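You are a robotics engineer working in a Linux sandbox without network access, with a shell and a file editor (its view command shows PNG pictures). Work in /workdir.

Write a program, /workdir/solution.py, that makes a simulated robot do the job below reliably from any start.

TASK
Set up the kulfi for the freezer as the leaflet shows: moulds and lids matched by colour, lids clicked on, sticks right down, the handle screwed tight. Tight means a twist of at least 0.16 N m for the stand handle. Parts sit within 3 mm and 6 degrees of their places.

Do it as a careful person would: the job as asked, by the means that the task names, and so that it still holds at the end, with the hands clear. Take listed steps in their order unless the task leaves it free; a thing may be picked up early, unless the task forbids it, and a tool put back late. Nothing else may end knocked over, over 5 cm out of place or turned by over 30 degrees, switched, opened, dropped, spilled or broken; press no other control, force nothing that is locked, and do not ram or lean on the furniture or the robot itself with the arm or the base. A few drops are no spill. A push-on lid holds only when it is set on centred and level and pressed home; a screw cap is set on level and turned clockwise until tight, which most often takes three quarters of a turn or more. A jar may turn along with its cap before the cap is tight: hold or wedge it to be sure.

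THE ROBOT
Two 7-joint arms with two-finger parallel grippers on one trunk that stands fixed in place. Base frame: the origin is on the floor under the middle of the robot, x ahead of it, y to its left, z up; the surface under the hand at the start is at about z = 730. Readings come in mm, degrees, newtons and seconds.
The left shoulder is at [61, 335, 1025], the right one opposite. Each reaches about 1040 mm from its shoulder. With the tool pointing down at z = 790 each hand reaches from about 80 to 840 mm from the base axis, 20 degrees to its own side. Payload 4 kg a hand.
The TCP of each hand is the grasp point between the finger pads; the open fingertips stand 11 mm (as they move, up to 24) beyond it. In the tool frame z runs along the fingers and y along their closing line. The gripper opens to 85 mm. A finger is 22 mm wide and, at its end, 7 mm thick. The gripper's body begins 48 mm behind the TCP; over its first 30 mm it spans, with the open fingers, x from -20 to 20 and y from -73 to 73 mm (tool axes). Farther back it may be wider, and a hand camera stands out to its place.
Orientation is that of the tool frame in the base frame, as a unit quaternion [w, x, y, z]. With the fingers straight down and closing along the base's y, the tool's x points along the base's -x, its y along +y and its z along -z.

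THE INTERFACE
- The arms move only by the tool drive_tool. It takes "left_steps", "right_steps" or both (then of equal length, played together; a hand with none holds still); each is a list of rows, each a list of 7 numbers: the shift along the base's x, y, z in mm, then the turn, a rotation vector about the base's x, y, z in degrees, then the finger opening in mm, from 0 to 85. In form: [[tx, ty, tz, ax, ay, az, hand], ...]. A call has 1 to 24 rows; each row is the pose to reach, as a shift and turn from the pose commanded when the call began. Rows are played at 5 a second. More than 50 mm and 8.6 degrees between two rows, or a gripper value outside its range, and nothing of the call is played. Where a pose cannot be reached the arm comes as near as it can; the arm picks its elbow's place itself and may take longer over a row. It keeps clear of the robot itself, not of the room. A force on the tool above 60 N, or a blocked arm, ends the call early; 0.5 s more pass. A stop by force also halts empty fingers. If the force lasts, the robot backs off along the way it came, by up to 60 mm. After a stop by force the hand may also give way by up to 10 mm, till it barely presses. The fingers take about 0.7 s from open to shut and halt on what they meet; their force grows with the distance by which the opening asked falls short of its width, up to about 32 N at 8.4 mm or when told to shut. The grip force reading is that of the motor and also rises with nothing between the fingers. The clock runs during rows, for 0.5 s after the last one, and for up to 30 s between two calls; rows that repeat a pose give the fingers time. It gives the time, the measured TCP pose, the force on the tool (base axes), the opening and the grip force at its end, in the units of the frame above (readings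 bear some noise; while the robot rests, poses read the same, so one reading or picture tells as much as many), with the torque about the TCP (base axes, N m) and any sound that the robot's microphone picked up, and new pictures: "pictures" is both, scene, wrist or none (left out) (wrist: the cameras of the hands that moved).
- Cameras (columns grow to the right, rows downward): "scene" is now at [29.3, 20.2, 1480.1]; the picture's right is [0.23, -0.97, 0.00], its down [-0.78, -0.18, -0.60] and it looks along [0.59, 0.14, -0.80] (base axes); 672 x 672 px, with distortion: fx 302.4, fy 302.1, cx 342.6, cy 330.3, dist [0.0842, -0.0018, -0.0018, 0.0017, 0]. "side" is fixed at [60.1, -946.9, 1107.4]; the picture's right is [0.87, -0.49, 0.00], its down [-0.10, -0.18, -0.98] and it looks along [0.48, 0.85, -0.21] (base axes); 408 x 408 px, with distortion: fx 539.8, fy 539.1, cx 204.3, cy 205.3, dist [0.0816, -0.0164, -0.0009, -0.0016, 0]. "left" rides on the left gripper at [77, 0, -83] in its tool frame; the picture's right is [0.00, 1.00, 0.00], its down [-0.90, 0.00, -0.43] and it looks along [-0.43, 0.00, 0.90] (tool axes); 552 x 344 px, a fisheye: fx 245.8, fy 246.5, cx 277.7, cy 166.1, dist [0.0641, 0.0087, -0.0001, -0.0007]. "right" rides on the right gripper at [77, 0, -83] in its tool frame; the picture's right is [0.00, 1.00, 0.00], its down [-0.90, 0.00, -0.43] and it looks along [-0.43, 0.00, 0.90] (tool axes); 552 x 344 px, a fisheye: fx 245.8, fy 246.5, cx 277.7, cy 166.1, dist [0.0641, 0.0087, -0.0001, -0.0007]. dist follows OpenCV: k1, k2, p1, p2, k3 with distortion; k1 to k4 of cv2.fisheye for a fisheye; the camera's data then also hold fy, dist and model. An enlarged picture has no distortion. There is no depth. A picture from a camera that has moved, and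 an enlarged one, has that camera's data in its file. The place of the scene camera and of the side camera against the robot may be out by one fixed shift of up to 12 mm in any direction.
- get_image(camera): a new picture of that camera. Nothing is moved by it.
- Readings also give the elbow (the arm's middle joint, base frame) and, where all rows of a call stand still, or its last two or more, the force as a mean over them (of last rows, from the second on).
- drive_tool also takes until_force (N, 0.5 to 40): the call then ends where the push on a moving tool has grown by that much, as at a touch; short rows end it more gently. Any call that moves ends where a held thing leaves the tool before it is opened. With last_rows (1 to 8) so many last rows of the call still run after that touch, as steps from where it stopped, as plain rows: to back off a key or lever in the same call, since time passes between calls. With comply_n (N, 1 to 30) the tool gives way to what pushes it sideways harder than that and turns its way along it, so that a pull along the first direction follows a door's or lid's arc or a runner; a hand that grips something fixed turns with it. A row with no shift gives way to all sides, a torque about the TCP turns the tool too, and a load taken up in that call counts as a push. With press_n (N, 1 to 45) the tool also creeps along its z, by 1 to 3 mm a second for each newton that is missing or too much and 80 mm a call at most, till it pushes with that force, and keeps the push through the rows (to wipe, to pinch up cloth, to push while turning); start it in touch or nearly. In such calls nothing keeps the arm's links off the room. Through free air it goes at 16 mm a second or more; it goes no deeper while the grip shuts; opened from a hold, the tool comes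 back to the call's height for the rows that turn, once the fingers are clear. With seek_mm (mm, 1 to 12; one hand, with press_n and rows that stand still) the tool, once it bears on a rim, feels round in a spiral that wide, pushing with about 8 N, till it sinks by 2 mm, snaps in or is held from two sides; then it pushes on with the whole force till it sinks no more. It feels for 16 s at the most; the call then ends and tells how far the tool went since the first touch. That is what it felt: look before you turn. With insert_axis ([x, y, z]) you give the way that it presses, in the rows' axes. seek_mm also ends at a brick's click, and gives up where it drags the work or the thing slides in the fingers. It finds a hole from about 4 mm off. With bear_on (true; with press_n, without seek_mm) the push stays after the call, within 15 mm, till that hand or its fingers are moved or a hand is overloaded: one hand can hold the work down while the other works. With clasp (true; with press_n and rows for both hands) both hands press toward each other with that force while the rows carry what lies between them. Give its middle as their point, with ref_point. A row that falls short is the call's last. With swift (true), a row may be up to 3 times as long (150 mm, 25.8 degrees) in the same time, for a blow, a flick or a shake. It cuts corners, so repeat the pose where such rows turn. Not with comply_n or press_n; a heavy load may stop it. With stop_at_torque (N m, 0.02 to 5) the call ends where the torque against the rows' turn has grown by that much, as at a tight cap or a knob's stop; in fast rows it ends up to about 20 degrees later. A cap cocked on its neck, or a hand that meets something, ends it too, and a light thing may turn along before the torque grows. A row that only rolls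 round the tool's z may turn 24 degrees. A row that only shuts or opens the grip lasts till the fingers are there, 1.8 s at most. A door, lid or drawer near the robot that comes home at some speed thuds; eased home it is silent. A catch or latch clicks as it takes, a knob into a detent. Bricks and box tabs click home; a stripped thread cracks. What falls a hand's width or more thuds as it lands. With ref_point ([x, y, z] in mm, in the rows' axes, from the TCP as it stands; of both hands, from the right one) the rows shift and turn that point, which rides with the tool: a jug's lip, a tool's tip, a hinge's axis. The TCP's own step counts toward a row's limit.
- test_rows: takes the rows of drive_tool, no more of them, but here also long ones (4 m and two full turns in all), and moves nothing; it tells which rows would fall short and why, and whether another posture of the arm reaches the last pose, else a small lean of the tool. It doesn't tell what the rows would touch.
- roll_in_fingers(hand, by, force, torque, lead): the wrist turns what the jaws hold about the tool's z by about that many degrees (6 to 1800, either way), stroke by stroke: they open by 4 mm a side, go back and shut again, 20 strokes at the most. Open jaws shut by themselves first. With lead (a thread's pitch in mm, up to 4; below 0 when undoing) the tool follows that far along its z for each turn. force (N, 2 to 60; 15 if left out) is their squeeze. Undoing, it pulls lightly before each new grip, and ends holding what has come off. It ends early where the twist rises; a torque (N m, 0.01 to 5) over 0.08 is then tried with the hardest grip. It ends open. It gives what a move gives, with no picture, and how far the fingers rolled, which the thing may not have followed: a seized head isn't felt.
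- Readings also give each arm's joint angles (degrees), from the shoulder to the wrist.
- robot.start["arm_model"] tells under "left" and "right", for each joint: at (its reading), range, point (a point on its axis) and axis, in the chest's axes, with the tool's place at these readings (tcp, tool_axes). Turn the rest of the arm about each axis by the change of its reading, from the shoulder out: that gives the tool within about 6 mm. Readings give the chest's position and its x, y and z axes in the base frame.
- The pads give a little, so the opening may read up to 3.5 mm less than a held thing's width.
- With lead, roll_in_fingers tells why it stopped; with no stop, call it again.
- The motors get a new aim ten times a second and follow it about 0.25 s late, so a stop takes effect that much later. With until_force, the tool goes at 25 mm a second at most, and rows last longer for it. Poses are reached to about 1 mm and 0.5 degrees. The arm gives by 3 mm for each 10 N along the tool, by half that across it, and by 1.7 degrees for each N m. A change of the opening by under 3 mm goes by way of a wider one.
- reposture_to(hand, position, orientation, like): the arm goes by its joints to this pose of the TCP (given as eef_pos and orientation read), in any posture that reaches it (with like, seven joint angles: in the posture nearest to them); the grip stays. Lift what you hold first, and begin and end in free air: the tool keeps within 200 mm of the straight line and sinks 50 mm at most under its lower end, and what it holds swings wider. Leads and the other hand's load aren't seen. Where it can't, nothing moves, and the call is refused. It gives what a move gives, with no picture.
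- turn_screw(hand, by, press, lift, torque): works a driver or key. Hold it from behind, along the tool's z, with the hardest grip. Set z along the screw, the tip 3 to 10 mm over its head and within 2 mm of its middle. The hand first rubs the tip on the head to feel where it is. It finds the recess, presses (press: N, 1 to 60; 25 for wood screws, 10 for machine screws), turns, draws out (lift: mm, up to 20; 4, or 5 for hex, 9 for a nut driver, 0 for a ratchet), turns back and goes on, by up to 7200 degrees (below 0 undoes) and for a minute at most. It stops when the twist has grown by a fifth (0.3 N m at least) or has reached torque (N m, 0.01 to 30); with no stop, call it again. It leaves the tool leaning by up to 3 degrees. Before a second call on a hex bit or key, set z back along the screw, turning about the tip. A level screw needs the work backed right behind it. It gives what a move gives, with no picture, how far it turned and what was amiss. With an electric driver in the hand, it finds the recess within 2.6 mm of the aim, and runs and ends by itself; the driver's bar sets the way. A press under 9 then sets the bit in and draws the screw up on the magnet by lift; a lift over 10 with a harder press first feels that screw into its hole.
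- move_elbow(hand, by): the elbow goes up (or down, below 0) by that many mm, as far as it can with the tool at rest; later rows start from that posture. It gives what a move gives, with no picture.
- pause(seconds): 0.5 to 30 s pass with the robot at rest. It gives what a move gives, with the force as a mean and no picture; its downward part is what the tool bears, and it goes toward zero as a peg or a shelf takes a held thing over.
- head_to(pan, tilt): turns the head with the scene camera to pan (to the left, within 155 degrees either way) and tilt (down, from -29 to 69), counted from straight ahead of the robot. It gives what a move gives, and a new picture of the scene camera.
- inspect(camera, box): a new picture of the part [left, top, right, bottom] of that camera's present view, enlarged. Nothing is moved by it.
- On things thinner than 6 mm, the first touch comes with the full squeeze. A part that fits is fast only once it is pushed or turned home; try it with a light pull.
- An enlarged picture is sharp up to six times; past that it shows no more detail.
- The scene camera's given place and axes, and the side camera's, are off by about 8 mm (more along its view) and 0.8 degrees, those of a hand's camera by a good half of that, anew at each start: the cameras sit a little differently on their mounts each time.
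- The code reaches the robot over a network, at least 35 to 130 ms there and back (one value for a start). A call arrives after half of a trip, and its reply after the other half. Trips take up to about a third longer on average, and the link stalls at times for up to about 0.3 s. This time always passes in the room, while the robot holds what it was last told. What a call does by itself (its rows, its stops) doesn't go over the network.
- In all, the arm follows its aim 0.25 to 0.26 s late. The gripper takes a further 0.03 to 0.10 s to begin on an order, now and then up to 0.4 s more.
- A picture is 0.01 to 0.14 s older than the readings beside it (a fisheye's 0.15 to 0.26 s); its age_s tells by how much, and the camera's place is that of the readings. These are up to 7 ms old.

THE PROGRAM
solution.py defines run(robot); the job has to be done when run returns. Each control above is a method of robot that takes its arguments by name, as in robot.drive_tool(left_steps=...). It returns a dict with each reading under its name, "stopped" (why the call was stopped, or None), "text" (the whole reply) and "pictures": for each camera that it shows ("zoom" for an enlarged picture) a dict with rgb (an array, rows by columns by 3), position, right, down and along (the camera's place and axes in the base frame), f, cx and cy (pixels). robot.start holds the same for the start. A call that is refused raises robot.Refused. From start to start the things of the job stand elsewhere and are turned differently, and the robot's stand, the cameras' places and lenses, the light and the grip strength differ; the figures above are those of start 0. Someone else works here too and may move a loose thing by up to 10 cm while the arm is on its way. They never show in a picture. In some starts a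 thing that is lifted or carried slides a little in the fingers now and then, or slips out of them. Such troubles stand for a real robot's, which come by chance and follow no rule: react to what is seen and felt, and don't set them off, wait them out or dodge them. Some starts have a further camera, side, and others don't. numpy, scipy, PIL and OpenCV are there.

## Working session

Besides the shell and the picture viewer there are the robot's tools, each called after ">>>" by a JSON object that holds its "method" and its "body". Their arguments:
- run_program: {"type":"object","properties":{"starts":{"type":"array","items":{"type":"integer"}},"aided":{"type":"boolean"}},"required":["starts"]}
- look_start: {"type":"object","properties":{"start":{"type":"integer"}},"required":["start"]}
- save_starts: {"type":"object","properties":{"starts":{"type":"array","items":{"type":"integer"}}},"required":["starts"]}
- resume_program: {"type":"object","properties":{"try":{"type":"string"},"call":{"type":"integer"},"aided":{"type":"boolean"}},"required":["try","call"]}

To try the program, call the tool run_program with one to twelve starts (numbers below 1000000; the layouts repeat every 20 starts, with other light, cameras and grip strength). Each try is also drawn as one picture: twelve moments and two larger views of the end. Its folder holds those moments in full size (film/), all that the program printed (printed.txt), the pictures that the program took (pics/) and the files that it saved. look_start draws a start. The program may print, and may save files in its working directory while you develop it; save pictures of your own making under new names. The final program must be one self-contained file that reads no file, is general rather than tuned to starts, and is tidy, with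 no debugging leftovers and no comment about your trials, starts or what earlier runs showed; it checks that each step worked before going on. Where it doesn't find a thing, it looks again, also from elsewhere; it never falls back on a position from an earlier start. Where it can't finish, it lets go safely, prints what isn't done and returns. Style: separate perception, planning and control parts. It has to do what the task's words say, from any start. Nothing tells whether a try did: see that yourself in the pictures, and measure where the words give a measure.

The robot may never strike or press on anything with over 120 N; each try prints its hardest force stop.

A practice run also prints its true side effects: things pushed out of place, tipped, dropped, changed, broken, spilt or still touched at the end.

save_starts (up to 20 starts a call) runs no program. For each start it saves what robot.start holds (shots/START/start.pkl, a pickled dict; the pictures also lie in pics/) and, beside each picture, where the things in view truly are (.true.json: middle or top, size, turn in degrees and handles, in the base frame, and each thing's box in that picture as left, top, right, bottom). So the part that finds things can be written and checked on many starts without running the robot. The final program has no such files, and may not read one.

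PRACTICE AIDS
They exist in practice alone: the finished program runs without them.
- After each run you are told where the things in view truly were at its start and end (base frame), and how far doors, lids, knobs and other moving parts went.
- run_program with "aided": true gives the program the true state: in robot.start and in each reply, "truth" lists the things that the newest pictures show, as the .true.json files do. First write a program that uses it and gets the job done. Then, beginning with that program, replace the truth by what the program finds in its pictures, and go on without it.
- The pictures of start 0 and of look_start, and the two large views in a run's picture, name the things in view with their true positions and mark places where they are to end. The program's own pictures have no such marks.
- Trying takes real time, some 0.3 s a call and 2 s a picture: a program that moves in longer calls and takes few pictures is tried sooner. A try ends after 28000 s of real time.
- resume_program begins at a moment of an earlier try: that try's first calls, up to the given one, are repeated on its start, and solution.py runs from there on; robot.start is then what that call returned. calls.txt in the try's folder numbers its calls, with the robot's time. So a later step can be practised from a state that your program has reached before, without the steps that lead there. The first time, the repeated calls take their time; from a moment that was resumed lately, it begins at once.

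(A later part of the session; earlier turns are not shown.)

```bash
cd /workdir/dev; wc -l src/*.py; cat src/10_head.py; cat build.sh
```

```text
  189 src/10_head.py
  520 src/20_perception.py
  240 src/30_planning.py
  155 src/40_control.py
  300 src/50_job.py
 1404 total
"""Sets up the kulfi moulds for the freezer: moulds, lids, sticks, then the handle.

Lengths are in mm, angles in degrees and forces in N, in the base frame unless said otherwise.
A pose of a hand is the array (x, y, z, yaw, lean, roll): at yaw 0 its camera is on the far
side, and lean tips the fingers from straight down toward the camera's side.
"""
from collections import Counter
from dataclasses import dataclass, field, replace
from itertools import product

import cv2
import numpy as np
from scipy.optimize import least_squares, linear_sum_assignment
from scipy.spatial.transform import Rotation

# ======================================================================================
# The parts and the gripper
# ======================================================================================

TABLE = 730.0
UP = np.array([0.0, 0.0, 1.0])
COLOURS = ("green", "orange", "pink")           # round the stand, anticlockwise, twice
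SIDES = ("left", "right")
STEPS = ("mould", "lid", "stick", "handle")     # in the leaflet's order

# Every part is round. Its section is a polygon of (radius, height), anticlockwise.
SECTIONS = {kind: np.array(corners, float) for kind, corners in {
    "base": [(0, 0), (90, 0), (90, 4), (0, 4)],
    "ring": [(18.5, 0), (25.9, 0), (25.9, 4.9), (19.5, 4.9)],
    "mould": [(0, 0), (12.7, 0), (20.7, 88), (0, 88)],
    "filling": [(5.9, 86), (19, 86), (19, 86.8), (5.9, 86.8)],
    "lid": [(0, 0), (24, 0), (24, 11), (7.8, 14), (7.8, 19), (0, 19)],
    "stick": [(0, 0), (2.1, 0.6), (3, 2.5), (3, 122.5), (2.1, 124.4), (0, 125)],
    "handle": [(0, 0), (11, 0), (11, 22), (7, 30), (7, 98), (15.4, 100), (15.4, 118), (0, 118)],
}.items()}
SLOT_RADIUS = 63.0                              # from the stand's middle to a ring's
STUD_TOP = 68.0                                 # heights are above the table
RACK_HEIGHT = 30.0
RACK_FLOOR = 5.0
SEATS = {"ring": 50.6, "mould": 5.0, "lid": 82.6, "stick": 30.0, "handle": 55.0}


class Trouble(Exception):
    """A step did not work out."""


def unit(vector):
    return vector / np.maximum(np.linalg.norm(vector, axis=-1, keepdims=True), 1e-9)


def bearing(degrees):
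    return np.array([np.cos(np.radians(degrees)), np.sin(np.radians(degrees)), 0.0])


def turn_by(rotation_vector):
    return Rotation.from_rotvec(rotation_vector, degrees=True).as_matrix()


def angle_between(a, b):
    return float(np.degrees(np.arctan2(np.linalg.norm(np.cross(a, b)), a @ b)))


def turn_between(a, b):
    """The least rotation that takes one direction to another."""
    return turn_by(angle_between(a, b) * unit(np.cross(a, b)))


def apart(a, b):
    """Distance between two points as seen from above."""
    return float(np.hypot(a[0] - b[0], a[1] - b[1]))


def tool_axes(pose):
    """The tool's axes, as columns."""
    angles = [pose[3], -pose[4], pose[5]]
    return Rotation.from_euler("ZYX", angles, degrees=True).as_matrix() * [1, -1, -1]


@dataclass(eq=False)
class Part:
    kind: str
    colour: str
    foot: np.ndarray
    axes: np.ndarray = field(default_factory=lambda: np.eye(3))
    score: float = 0.0

    @property
    def axis(self):
        return self.axes[:, 2]

    @property
    def radius(self):
        return SECTIONS[self.kind][:, 0].max()

    @property
    def length(self):
        return SECTIONS[self.kind][:, 1].max()

    @property
    def tilt(self):
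        return angle_between(self.axis, UP)

    @property
    def middle(self):
        return self.at(self.length / 2)

    @property
    def lowest(self):
        radii, heights = SECTIONS[self.kind].T
        return (self.foot[2] + heights * self.axis[2] - radii * np.hypot(*self.axis[:2])).min()

    @property
    def name(self):
        return f"{self.colour} {self.kind}" if self.colour in COLOURS else self.kind

    def at(self, height):
        return self.foot + height * self.axis

    def moved(self, shift, rotation=np.eye(3), pivot=np.zeros(3)):
        foot = pivot + rotation @ (self.foot - pivot) + shift
        return replace(self, foot=foot, axes=rotation @ self.axes)

    def radius_at(self, height):
        section = SECTIONS[self.kind]
        return np.interp(height, section[1:-1, 1], section[1:-1, 0], left=-1, right=-1)

    def contains(self, points):
        height = (points - self.foot) @ self.axis
        radius = np.linalg.norm(points - self.foot - height[..., None] * self.axis, axis=-1)
        return (radius < self.radius_at(height)) & (radius >= SECTIONS[self.kind][0, 0])


@dataclass
class Stand:
    middle: np.ndarray
    yaw: float
    slots: list = field(default_factory=lambda: [[] for _ in range(6)])     # the kinds in each
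    has_handle: bool = False

    def seat(self, kind, slot):
        """A part in its place."""
        if kind == "handle":
            return Part(kind, "white", self.middle + SEATS[kind] * UP)
        foot = self.middle + SLOT_RADIUS * bearing(self.yaw + 60 * slot) + SEATS[kind] * UP
        return Part(kind, "straw" if kind == "stick" else COLOURS[slot % 3], foot)

    def frame(self):
        return [Part("base", "white", self.middle)] + [self.seat("ring", k) for k in range(6)]

    def contents(self):
        parts = [self.seat(kind, k) for k in range(6) for kind in self.slots[k]]
        return parts + [self.seat("handle", None)] * self.has_handle

    def vacancies(self, kind):
        """The slots that still lack a part of this kind."""
        if kind == "handle":
            return [] if self.has_handle else [None]
        return [slot for slot in range(6) if kind not in self.slots[slot]]

    def wants(self):
        """The parts that it still lacks, each in its place."""
        return [self.seat(kind, slot) for kind in STEPS for slot in self.vacancies(kind)]

    def follow(self, base):
        """Takes over the place of the base, as fitted from frame()."""
        self.middle = base.foot
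        self.yaw += float(np.degrees(np.arctan2(base.axes[1, 0], base.axes[0, 0])))


def fingertip(gap):
    """How far the fingertips stand beyond the TCP at this opening."""
    return float(np.interp(gap, [0, 30, 48, 60, 85], [23.9, 23.4, 21.1, 18.9, 10.8]))


def gripper_boxes(gap):
    """The gripper and the wrist as boxes (low corner, high corner) in the tool frame."""
    tip, inner = fingertip(gap), gap / 2
    finger = [(11, inner, inner + 7.5, tip - 38, tip),
              (11, inner + 7.5, inner + 13, tip - 38, tip - 18),
              (11, inner + 13, inner + 20, tip - 38, tip - 28),
              (14, inner, inner + 30, tip - 46, tip - 38),
              (20, inner, max(inner + 32, 55), -78, tip - 46)]
    boxes = [((-x, y0, z0), (x, y1, z1)) for x, y0, y1, z0, z1 in finger]
    boxes += [((-x, -y1, z0), (x, -y0, z1)) for x, y0, y1, z0, z1 in finger]
    boxes += [((-38, -42, -140), (38, 42, -62)), ((-46, -46, -350), (46, 46, -140)),
              ((38, -25, -115), (100, 25, -68)), ((46, -45, -178), (85, 45, -138))]
    return np.array(boxes, float)


#!/bin/bash
# build.sh [final] : joins the sources; without "final" the development hooks are appended
cd /workdir; cat dev/src/*.py > solution.py
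[ "$1" = final ] || cat dev/dbg.py $1 >> solution.py
python3 -m py_compile solution.py
```

```bash
cd /workdir/dev; cat src/20_perception.py
```

```text
# ======================================================================================
# Perception: parts are found by laying their outlines over the hand cameras' pictures
# ======================================================================================

def tint(rgb, colour):
    """How strongly each pixel shows a colour; a step of one is a clear edge."""
    red, green, blue = np.moveaxis(rgb, -1, 0)
    total = red + green + blue + 20
    if colour == "pink":
        return (red + blue - 2 * green) / total / 0.2
    if colour == "green":
        return (2 * green - red - blue) / total / 0.2
    if colour == "orange":
        return np.minimum(red - blue, 2.5 * (green - blue)) / total / 0.17
    if colour == "straw":
        return np.minimum(1.6 * green - blue - 0.6 * red, 4 * (red - green)) / total / 0.05
    return np.log(np.minimum(green, 1.3 * blue) + 15) / 0.3


def sample(image, pixels):
    flat = np.asarray(pixels, np.float32).reshape(-1, pixels.shape[-2], 2)
    values = cv2.remap(image, flat, None, cv2.INTER_LINEAR, borderMode=cv2.BORDER_REPLICATE)
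    return values.reshape(pixels.shape[:-1] + image.shape[2:])


class Camera:
    """A hand's camera: its lens, its given place on the tool, and the error of that place."""

    def __init__(self, picture, pose):
        axes = tool_axes(pose)
        self.lens = picture
        self.offset = (picture["position"] - pose[:3]) @ axes
        self.axes = np.array([picture["right"], picture["down"], picture["along"]]) @ axes
        self.error = np.zeros(6)                # shift and turn, in the camera's own axes

    def box_round(self, pose, centre, radius):
        """The square of the fisheye picture that shows a ball."""
        ray = self.axes @ ((centre - pose[:3]) @ tool_axes(pose) - self.offset)
        angle = np.arctan2(np.hypot(*ray[:2]), ray[2])
        bent = angle * (1 + np.polyval([*self.lens["dist"][::-1], 0], angle ** 2))
        middle = self.lens["f"] * bent * unit(ray[:2]) + [self.lens["cx"], self.lens["cy"]]
        size = np.array(self.lens["rgb"].shape[1::-1]) - 1
        half = min(self.lens["f"] * np.arctan(radius / np.linalg.norm(ray)), size.min() / 2)
        middle = np.clip(middle, half, size - half)
        return [int(edge) for edge in (*(middle - half), *(middle + half))]


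class View:
    """An enlarged picture of a hand's camera, with the hand's state when it was taken."""

    def __init__(self, picture, camera, pose, gap):
        self.picture, self.camera, self.pose, self.gap = picture, camera, pose, gap
        self.rgb = cv2.GaussianBlur(picture["rgb"].astype(np.float32), (0, 0), 0.6)
        self.tints = {}

    def tint(self, colour):
        if colour not in self.tints:
            self.tints[colour] = tint(self.rgb, colour).astype(np.float32)
        return self.tints[colour]

    def optics(self, error=None):
        """The camera's true place, and the matrix that takes a ray to a pixel."""
        error = self.camera.error if error is None else error
        picture = self.picture
        axes = np.array([picture["right"], picture["down"], picture["along"]])
        lens = np.array([[picture["f"], 0, picture["cx"]], [0, picture["f"], picture["cy"]], UP])
        return picture["position"] + error[:3] @ axes, lens @ turn_by(error[3:]).T @ axes

    @property
    def eye(self):
        return self.optics()[0]

    def project(self, points, error=None):
        eye, matrix = self.optics(error)
        rays = (points - eye) @ matrix.T
        return rays[..., :2] / np.maximum(rays[..., 2:], 1.0)

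    def in_frame(self, pixels):
        return ((pixels > 3) & (pixels < np.array(self.rgb.shape[1::-1]) - 4)).all(-1)

    def behind_fingers(self, points):
        axes = tool_axes(self.pose)
        eye = (self.eye - self.pose[:3]) @ axes
        rays = (points - self.eye) @ axes + 1e-9
        fingers = gripper_boxes(self.gap)[:10] + np.array([-1.0, 1.0])[:, None] * [1.2, 0.3, 1.2]
        times = (fingers - eye)[None] / rays[:, None, None]
        enter, leave = times.min(2).max(2), times.max(2).min(2)
        return ((enter < leave) & (enter < 1.02) & (leave > 0)).any(1)


def silhouette(part, eye, spacing):
    """Points where rays from the eye graze the part, and the outward direction at each."""
    section = SECTIONS[part.kind]
    sides = np.roll(section, -1, 0) - section
    normals = unit(sides[:, ::-1] * [1, -1])
    local = (eye - part.foot) @ part.axes
    distance, azimuth = max(np.hypot(*local[:2]), 1e-6), np.arctan2(local[1], local[0])
    rows = []                                   # radius, height, angle, normal in the section
    for i, (radius, height) in enumerate(section):
        before, after = normals[i - 1], normals[i]
        if radius > 0 and before[0] * after[1] > before[1] * after[0]:
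            count = max(8, int(2 * np.pi * radius / spacing))
            angle = np.linspace(0, 2 * np.pi, count, endpoint=False)
            ray = np.c_[distance * np.cos(angle - azimuth) - radius, np.full(count, local[2] - height)]
            normal = unit(np.abs(ray @ after)[:, None] * before + np.abs(ray @ before)[:, None] * after)
            rim = np.c_[np.tile((radius, height), (count, 1)), angle, normal]
            rows.append(rim[(ray @ before > 0) != (ray @ after > 0)])
        if after[0] > 1e-6:
            cosine = (radius - after[1] * (local[2] - height) / after[0]) / distance
            ray = unit(np.array([np.sqrt(max(distance ** 2 - radius ** 2, 0)), local[2] - height]))
            count = int(np.linalg.norm(sides[i]) * max(ray[0], 0.3) / spacing + 0.5)
            for sign in (-1, 1) if abs(cosine) < 1 and count else ():
                line = section[i] + np.outer((np.arange(count) + 0.5) / count, sides[i])
                rows.append(np.c_[line, np.tile((azimuth + sign * np.arccos(cosine), *after), (count, 1))])
    radius, height, angle, outward, upward = np.concatenate(rows).T
    cos, sin = np.cos(angle), np.sin(angle)
    points = np.c_[radius * cos, radius * sin, height] @ part.axes.T + part.foot
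    return points, np.c_[outward * cos, outward * sin, upward] @ part.axes.T


def outline(part, eye, spacing, others=(), floor=-np.inf):
    """The silhouette, less what is hidden and what stands against its own colour."""
    points, normals = silhouette(part, eye, spacing)
    steps = np.r_[-90:-20:5, -20:20:1.5, 20:120:4]
    rays = (points + 0.8 * normals)[:, None] + unit(eye - points)[:, None] * steps[:, None]
    keep = points[:, 2] > floor
    for other in (part, *others):
        span = steps > (-np.inf if other.colour == part.colour else 0)
        keep &= ~other.contains(rays[:, span]).any(1)
    return points[keep], normals[keep]


def scan(view, part, shifts, reach, others=(), floor=-np.inf):
    """For each shift of the part, how much of its outline shows (nan where out of sight).

    reach is how far inside and outside of the outline the colours are compared.
    """
    eye, matrix = view.optics()
    points, normals = outline(part, eye, min(5.0, part.radius), others, floor)
    seen = view.in_frame(view.project(points)) & ~view.behind_fingers(points)
    if seen.sum() < max(6, 0.4 * len(points)):
        return np.full(len(shifts), np.nan)
    moves = (shifts @ matrix.T).astype(np.float32)[:, None]
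    levels = []
    for offset in (-reach, -min(reach, 0.7), reach):
        rays = ((points + offset * normals - eye)[seen] @ matrix.T).astype(np.float32) + moves
        levels.append(sample(view.tint(part.colour), rays[..., :2] / rays[..., 2:]))
    contrast = np.clip(np.maximum(levels[0], levels[1]) - levels[2], -0.3, 1)
    rightward = normals[seen] @ np.cross(part.axis, eye - part.foot) > 0
    halves = [contrast[:, half].mean(1) for half in (rightward, ~rightward) if half.any()]
    return 0.5 * contrast.mean(1) + 0.5 * np.min(halves, 0)


def find_edges(view, colour, points, normals, window):
    """Looks across an outline for the part's edge: pixels, directions, and which were found."""
    pixels = view.project(points)
    along = view.project(points + 0.01 * np.cross(normals, unit(points - view.eye))) - pixels
    across = unit(along[:, ::-1] * [1, -1])
    across *= np.sign(((view.project(points + 0.01 * normals) - pixels) * across).sum(1))[:, None]
    offsets = np.arange(-window - 3, window + 3.1, 0.5)
    lines = pixels[:, None] + across[:, None] * offsets[:, None]
    rgb, level = sample(view.rgb, lines), sample(view.tint(colour), lines)
    jump = np.linalg.norm(rgb[:, :-6] - rgb[:, 6:], axis=2) / (rgb[:, :-6] + rgb[:, 6:] + 40).mean(2)
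    strength = level[:, :-6] - level[:, 6:] + jump * (2.0 if colour in COLOURS else 5.0)
    if colour == "white":
        strength = np.maximum(strength, jump * 6.0)
    offsets, strength = offsets[6:-6], strength[:, 3:-3]
    best = (strength * (1 - 0.4 * (offsets / window) ** 2)).argmax(1)
    slope = np.linalg.norm(rgb[:, 2:] - rgb[:, :-2], axis=2) ** 2
    near = np.take_along_axis(slope, best[:, None] + np.arange(2, 9), 1) + 1e-6
    place = offsets[best] + near @ np.linspace(-1.5, 1.5, 7) / near.sum(1)
    return pixels + across * place[:, None], across, strength.max(1) > 0.45


def fit(views, parts, freedom, others=(), floor=-np.inf, pivot=None, calibrate=False,
        windows=(8, 4, 2.5)):
    """Moves the parts, as one body, till their outlines lie on the pictures' edges.

    Each row of freedom is a way in which they may move, as a shift and a turn about the pivot
    of the size to be expected. With calibrate the camera's error is fitted too. Returns the
    parts, each scored by the share of its visible outline that lies on an edge.
    """
    pivot = parts[0].foot if pivot is None else pivot
    camera, count = views[0].camera, len(freedom)
    values = np.zeros(count + 6 * calibrate)

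    def motion(x):
        twist = x[:count] @ freedom
        return twist[:3], turn_by(twist[3:])

    def misses(x, marks):
        shift, rotation = motion(x)
        error = camera.error + x[count:] * [6, 6, 10, 1, 1, 1] if calibrate else None
        return [((view.project((points - pivot) @ rotation.T + pivot + shift, error) - edges)
                 * across).sum(1) for view, _, points, edges, across in marks]

    for window in windows:
        shift, rotation = motion(values)
        placed = [part.moved(shift, rotation, pivot) for part in parts]
        marks, expected = [], np.zeros(len(parts))
        for view in views:
            for i, part in enumerate(placed):
                rest = [other for other in (*placed, *others) if other is not part]
                points, normals = outline(part, view.eye, min(1.5, part.radius / 3), rest, floor)
                seen = view.in_frame(view.project(points)) & ~view.behind_fingers(points)
                if seen.any():
                    edges, across, found = find_edges(view, part.colour, points[seen], normals[seen], window)
                    home = (points[seen] - pivot - shift) @ rotation + pivot
                    marks.append((view, i, home[found], edges[found], across[found]))
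                    expected[i] += seen.sum()
        if not marks:
            return [replace(part, score=0.0) for part in parts]
        scale = window / 4

        def residuals(x):
            miss = np.concatenate(misses(x, marks)) / scale
            return np.r_[np.sign(miss) * np.sqrt(np.log1p(miss ** 2)), 2 * x]

        values = least_squares(residuals, values, max_nfev=15).x
        if calibrate:
            camera.error = camera.error + values[count:] * [6, 6, 10, 1, 1, 1]
            values[count:] = 0
    hits = np.zeros(len(parts))
    for (view, i, *_), miss in zip(marks, misses(values, marks)):
        pixel_size = np.linalg.norm(parts[i].foot - view.eye) / view.picture["f"]
        slack = 1.0 if parts[i].kind == "handle" else 0.35
        hits[i] += (np.abs(miss) < max(1.2, slack / pixel_size)).sum()
    return [replace(part.moved(*motion(values), pivot), score=hit / max(total, 25))
            for part, hit, total in zip(parts, hits, expected)]


def freedom_of(*sizes, axes=np.eye(3)):
    """Shifts along and turns about the given axes, of these six sizes (0: not free)."""
    ways = np.kron(np.eye(2), axes.T) * np.array(sizes, float)[:, None]
    return ways[np.array(sizes) > 0]


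def grid(xs, ys):
    return np.stack([*np.meshgrid(xs, ys, indexing="ij"), np.zeros((len(xs), len(ys)))], -1)


def score_map(views, part, places, floor=-np.inf, tile_size=50):
    """How well the part would explain the pictures at each place of a grid."""
    total, weight = np.zeros(places.shape[:2]), np.full(places.shape[:2], 0.2)
    step = places[1, 0, 0] - places[0, 0, 0]
    size = int(tile_size / step)
    for i in range(0, places.shape[0], size):
        for j in range(0, places.shape[1], size):
            tile = np.s_[i:i + size, j:j + size]
            middle = places[tile].mean((0, 1))
            shifts = (places[tile] - middle).reshape(-1, 3)
            here = part.moved(middle)
            for view in views:
                if view.in_frame(view.project(here.at(0.8 * part.length))):
                    scores = scan(view, here, shifts, min(step, 2.6), floor=floor)
                    if np.isfinite(scores[0]):
                        total[tile] += scores.reshape(total[tile].shape)
                        weight[tile] += 1
    return total / weight


def peaks(scores, places, least, spacing):
    """The indices of the best places of a score map, best first."""
    scores, found = scores.copy(), []
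    while scores.max() > least and len(found) < 20:
        best = np.unravel_index(scores.argmax(), scores.shape)
        found.append(best)
        scores[np.linalg.norm(places - places[best], axis=-1) < spacing] = 0
    return found


def hidden_below(part):
    """The height under which a standing part may be hidden by a rack."""
    return TABLE + RACK_HEIGHT + 2 if part.kind in ("mould", "stick", "handle") else -np.inf


def fit_standing(views, part, others=()):
    """Fits a part that stands on the table or in a rack."""
    rise, tilt = {"mould": (3, 0), "lid": (0.5, 0), "stick": (1, 2), "handle": (2, 1)}[part.kind]
    return fit(views, [part], freedom_of(4, 4, rise, tilt, tilt, 0), others, hidden_below(part),
               pivot=part.at(part.length), windows=(6, 4, 2.5))[0]


def find_stand(views, stand, places):
    """Searches a grid of places for the six rings or what stands in them.

    The stand's two halves look alike, so the turn nearest to the known one is taken.
    """
    tops = [stand.seat((["ring"] + kinds[:2])[-1], slot) for slot, kinds in enumerate(stand.slots)]
    tops = [replace(top, foot=top.foot * UP) for top in tops]
    step = places[1, 0, 0] - places[0, 0, 0]
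    best = (0.0, None, 0.0)
    for view in views:
        maps = {name: cv2.dilate(score_map([view], top, places, floor=top.at(top.length - 25)[2]),
                                 np.ones((3, 3)))
                for name, top in {top.name: top for top in tops}.items()}
        for yaw in stand.yaw + np.arange(-90, 90, 3):
            offsets = [np.round(SLOT_RADIUS * bearing(yaw + 60 * k)[:2] / step) for k in range(6)]
            total = np.mean([np.roll(maps[top.name], -offset.astype(int), (0, 1))
                             for top, offset in zip(tops, offsets)], 0)
            total = cv2.GaussianBlur(total, (0, 0), 0.8)
            if total.max() > best[0]:
                best = (total.max(), places[np.unravel_index(total.argmax(), total.shape)], yaw)
    if best[0] < 0.45:
        raise Trouble("the stand is not in sight")
    stand.middle, stand.yaw = best[1] + TABLE * UP, float(best[2])


def fit_stand(views, stand, others=(), calibrate=False, windows=(12, 6, 3, 2.5)):
    """Fits the stand's base and rings, and takes the result over if it is a good one."""
    frame = fit(views, stand.frame(), freedom_of(5, 5, 0, 0, 0, 4), [*stand.contents(), *others],
                calibrate=calibrate, windows=windows)
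    scores = sorted(part.score for part in frame)
    if np.mean(scores[-3:]) < 0.5:
        return False
    stand.follow(frame[0])
    return True


def find_standing(views, stand, board, places):
    """The parts that the stand still lacks, as far as they stand on the table or in the racks."""
    wanted = [part.name for part in stand.wants()]
    found = []

    def take(part, scores, least):
        fitted = []
        for index in peaks(scores, places, least, max(2 * part.radius, 22)):
            place, score = places[index], scores[index]
            here = part.moved(place)
            taken = np.r_[columns_of([*found, stand.frame()[0]])[:, :3], board[:, :3]]
            if (np.hypot(*(taken[:, :2] - place[:2]).T) > taken[:, 2] + part.radius - 14).all():
                here = fit_standing(views, here, [*found, *stand.frame(), *stand.contents()])
                fitted.append(replace(here, score=(here.score + score) / 2))
        fitted.sort(key=lambda other: -other.score)
        found.extend(other for other in fitted[:wanted.count(part.name)] if other.score > least + 0.15)

    for lid in (Part("lid", colour, TABLE * UP) for colour in COLOURS):
        if lid.name in wanted:
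            take(lid, score_map(views, lid, places), 0.55)
    foot = (TABLE + RACK_FLOOR / 2) * UP
    if stand.vacancies("mould"):
        filled = score_map(views, Part("filling", "cream", foot), places)
        moulds = [Part("mould", colour, foot) for colour in COLOURS]
        walls = [cv2.dilate(score_map(views, mould, places, hidden_below(mould)), np.ones((3, 3)))
                 for mould in moulds]
        for mould, wall in zip(moulds, walls):
            take(mould, (wall >= np.max(walls, 0)) * (0.6 * filled + 0.4 * wall), 0.52)
    handle = Part("handle", "white", foot)
    take(handle, score_map(views, handle, places, hidden_below(handle)), 0.45)
    stick = Part("stick", "straw", (TABLE + RACK_FLOOR) * UP)
    take(stick, score_map(views, stick, places, TABLE + 70), 0.4)
    return found


def fit_fallen(views, ray, guess, known):
    """Fits a part of which one view has shown the outline, but neither distance nor slope."""
    shifts = np.arange(-20, 130, 3)[:, None] * ray / ray[2]
    hinge, limit = unit(np.cross(ray, guess.axis)), 180 if guess.kind == "lid" else 65
    guesses = []
    for swing in np.arange(-limit, limit, 400 / guess.length):
        swung = guess.moved(0, turn_by(swing * hinge), guess.middle)
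        scores = np.array([scan(view, swung, shifts, 2.0) for view in views])
        scores = np.nansum(scores, 0) / (np.isfinite(scores).sum(0) + 0.5)
        scores[swung.lowest + shifts[:, 2] < TABLE - 5] = 0
        guesses.append(replace(swung.moved(shifts[scores.argmax()]), score=scores.max()))
    guesses.sort(key=lambda other: -other.score)
    return max((fit_loosely(views, other, known) for other in guesses[:3]), key=lambda other: other.score)


def fit_loosely(views, part, known):
    """Fits a part in any attitude. Its score also tells how well its colour stands out."""
    part = fit(views, [part], freedom_of(3, 3, 3, 4, 4, 4), known, pivot=part.middle, windows=(6, 4, 2.5))[0]
    contrasts = np.array([scan(view, part, np.zeros((1, 3)), 2.0, known)[0] for view in views])
    contrast = np.nansum(contrasts) / (np.isfinite(contrasts).sum() + 0.3)
    return replace(part, score=(part.score + contrast) / 2)


def find_fallen(views, seats, places, known, board):
    """A dropped part that is meant for one of these seats, or None. It may lie anywhere."""
    part = seats[0]
    step = 500 / part.length + part.radius / 4
    tilts = [(0, 1), *product((45, 90), range(0, 360, 30))] if part.kind == "lid" else product(
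        [87], np.arange(0, 360, step))
    shapes = [replace(part, foot=-part.length / 2 * axes[:, 2] + (TABLE + part.radius) * UP, axes=axes)
              for axes in (turn_by(tilt * bearing(yaw)) for tilt, yaw in tilts)]
    alike = [other for other in known if other.colour == part.colour]
    found = [fit_loosely(views, seat.moved(rise * UP), known) for seat in seats for rise in (0, 10)]
    for view in views:
        maps = np.array([score_map([view], shape, places, tile_size=100) for shape in shapes])
        guesses = []
        for index in peaks(maps.max(0), places, 0.4, 25):
            guess = shapes[maps[:, index[0], index[1]].argmax()].moved(places[index])
            ray = unit(view.eye - guess.middle)
            line = guess.middle + np.arange(-20, 200, 2.0)[:, None] * ray
            on_board = (np.hypot(*(board[:, :2] - guess.middle[:2]).T) < 15).any()
            if not on_board and not any(other.contains(line).any() for other in alike):
                guesses.append((ray, guess))
        found += [fit_fallen(views, ray, guess, known) for ray, guess in guesses[:5]]
        found = [other for other in found if not any(
            twin.kind == part.kind and apart(twin.middle, other.middle) < part.radius + 3 for twin in alike)]
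        best = max(found, key=lambda other: other.score, default=None)
        if best is not None and best.score > 0.6:
            return best
    return None


def find_board(views, stand, places):
    """The leaflet, as upright columns (x, y, radius, top): a wide pale area that leans back."""
    lightest = np.full(places.shape[:2], np.inf)
    for view in views:
        pixels = view.project(places + TABLE * UP)
        level = np.where(view.in_frame(pixels), sample(view.tint("white"), pixels), np.nan)
        ahead = places[..., 0] > stand.middle[0] - SLOT_RADIUS
        lightest = np.fmin(lightest, level - np.nanpercentile(level[ahead], 25))
    pale = (lightest > 1.2) & np.isfinite(lightest) & (places[..., 0] > stand.middle[0])
    pale &= np.linalg.norm((places - stand.middle)[..., :2], axis=-1) > 105
    step = places[1, 0, 0] - places[0, 0, 0]
    count, labels, stats, _ = cv2.connectedComponentsWithStats(pale.astype(np.uint8))
    if count < 2 or stats[1:, cv2.CC_STAT_AREA].max() * step ** 2 < 10000:
        return np.zeros((0, 4))
    board = labels == 1 + stats[1:, cv2.CC_STAT_AREA].argmax()
    board = np.maximum.accumulate(board, 0)
    depth = np.cumsum(board, 0) * step
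    every = np.s_[::int(15 / step), ::int(15 / step)]
    keep = board[every] & (depth[every] < 150)
    tops = TABLE + np.minimum(20 + 2.4 * depth[every][keep], 280)
    return np.c_[places[every][keep][:, :2], np.full(len(tops), 11.0), tops]


def find_near(view, part, others, floor=-np.inf, radius=10):
    """Shifts a part to the best match within a few mm, as a start for a fit."""
    span = np.arange(-radius, radius + 0.1)
    shifts = grid(span, span).reshape(-1, 3)
    scores = scan(view, part, shifts, 1.5, others, floor)
    if not np.isfinite(scores[0]):
        return part
    return part.moved(shifts[np.argmax(scores - 0.005 * np.linalg.norm(shifts, axis=1))])


def find_seated(view, stand, kind, slot, others):
    """Fits a part that is in its place in the stand. A mould is known by its filling."""
    part = stand.seat(kind, slot)
    others = [other for other in (*stand.frame(), *stand.contents(), *others)
              if other.kind != kind or apart(other.foot, part.foot) > 1]
    if kind == "mould":
        part = replace(part, kind="filling", colour="cream")
    return fit([view], [find_near(view, part, others, radius=5)], freedom_of(3, 3, 0.5, 0, 0, 0), others,
               windows=(2.5, 2) if kind == "mould" else (5, 3, 2.5))[0]


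def squared_up(part, pose, height):
    """The part as the pads leave it when they close on it at this height: midway between them."""
    across, pivot = tool_axes(pose)[:, 1], part.at(height)
    rotation = turn_by(np.degrees(part.axis @ across) * unit(np.cross(across, part.axis)))
    return part.moved(across * (across @ (pose[:3] - pivot)), rotation, pivot)


def find_held(view, part, grip_point, others):
    """The pose of a part in the fingers. It counts as slid only if that fits clearly better."""
    axes = tool_axes(view.pose)

    def settle(guess):
        swing = 8 if part.kind == "lid" else 1.5
        return fit([view], [guess], freedom_of(2, 1, 2, 1, swing, 0, axes=axes), others,
                   pivot=grip_point, windows=(7, 4, 2.5, 2.5))[0]

    def evidence(guess, handicap=0.0):
        points, _ = outline(guess, view.eye, 1.5, others)
        return (~view.behind_fingers(points)).sum() * (guess.score - 0.3 - handicap)

    best = settle(part)
    if best.score > 0.85:
        return best
    shifts = grid(np.arange(-12, 12.1, 1.2), np.arange(-8, 20.1, 1.2)).reshape(-1, 3) @ axes[:, [0, 2, 1]].T
    guesses, step = [], min(5.0, 200 / part.length)
    for swing in step * np.arange(-int(25 / step), int(25 / step) + 1):
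        swung = part.moved(0, turn_by(swing * axes[:, 1]), grip_point)
        scores = np.nan_to_num(scan(view, swung, shifts, 1.5, others))
        scores -= 0.005 * (np.linalg.norm(shifts, axis=1) + abs(swing))
        guesses.append(replace(swung.moved(shifts[scores.argmax()]), score=scores.max()))
    guesses.sort(key=lambda guess: -guess.score)
    slid = max(map(settle, guesses[:5]), key=evidence)
    return slid if slid.score > best.score + 0.1 and evidence(slid, 0.1) > evidence(best) else best


def find_slide(view, stick):
    """How far a held stick has slid down: its upper end shows dark in the slit between the pads."""
    heights = np.arange(98, 142, 0.5)
    level = np.log(sample(view.rgb, view.project(stick.foot + np.outer(heights, stick.axis))).mean(1) + 8)
    rise = level[6:] - level[:-6]
    slant = np.linalg.norm(np.cross(stick.axis, unit(view.eye - stick.at(stick.length))))
    slide = stick.length - 4.5 + stick.radius / slant - heights[3 + rise.argmax()]
    return slide if rise.max() > 0.8 and slide > 3 + 2 / slant else 0.0


def find_tip(view, stick, grip_point):
    """The pose of a held stick, from where its rounded end stands out against what is behind."""
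    axes = tool_axes(view.pose)
    guesses = [stick.moved(0, turn_by(swing * axes[:, 1] + skew * axes[:, 0]), grip_point)
               for swing in np.arange(-18, 18.1, 0.2) for skew in np.arange(-1, 1.1, 0.2)]
    ends = np.array([guess.at(2.5) for guess in guesses])
    ahead = unit(np.cross(axes[:, 1], ends - view.eye))[:, None]
    angles = np.radians([-90, -90, -90, -55, -20, 0, 20, 55, 90, 90, 90])[:, None]
    back = np.array([7, 4, 1, 0, 0, 0, 0, 0, 1, 4, 7])[:, None]
    outward = np.cos(angles) * ahead + np.sin(angles) * axes[:, 1]
    inside, outside = (view.project(ends[:, None] - back * ahead + radius * outward)
                       for radius in (2.0, 4.2))
    colours, beyond = (np.log(sample(view.rgb, pixels) + 12) for pixels in (inside, outside))
    contrast = np.linalg.norm(colours - beyond, axis=2)
    unevenness = np.linalg.norm(colours - np.median(colours, 1, keepdims=True), axis=2)
    evidence = np.tanh(contrast / 0.35) - np.tanh(unevenness / 0.5)
    scores = np.min([evidence[:, group].mean(1) for group in (np.s_[:4], np.s_[4:7], np.s_[7:])], 0)
    red, green, blue = np.median(colours, 1).T
    scores *= view.in_frame(outside).all(1) & (red > green + 0.05) & (green > blue + 0.1) & (green > 3.9)
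    ranks = scores - 0.004 * np.linalg.norm(ends - stick.at(2.5), axis=1)
    best = ranks.argmax()
    near = (np.linalg.norm(ends - ends[best], axis=1) < 1.5) & (scores >= scores[best] - 0.1)
    middle = np.linalg.norm(ends - ends[near].mean(0), axis=1).argmin()
    return replace(guesses[middle], score=float(scores[best]))
```

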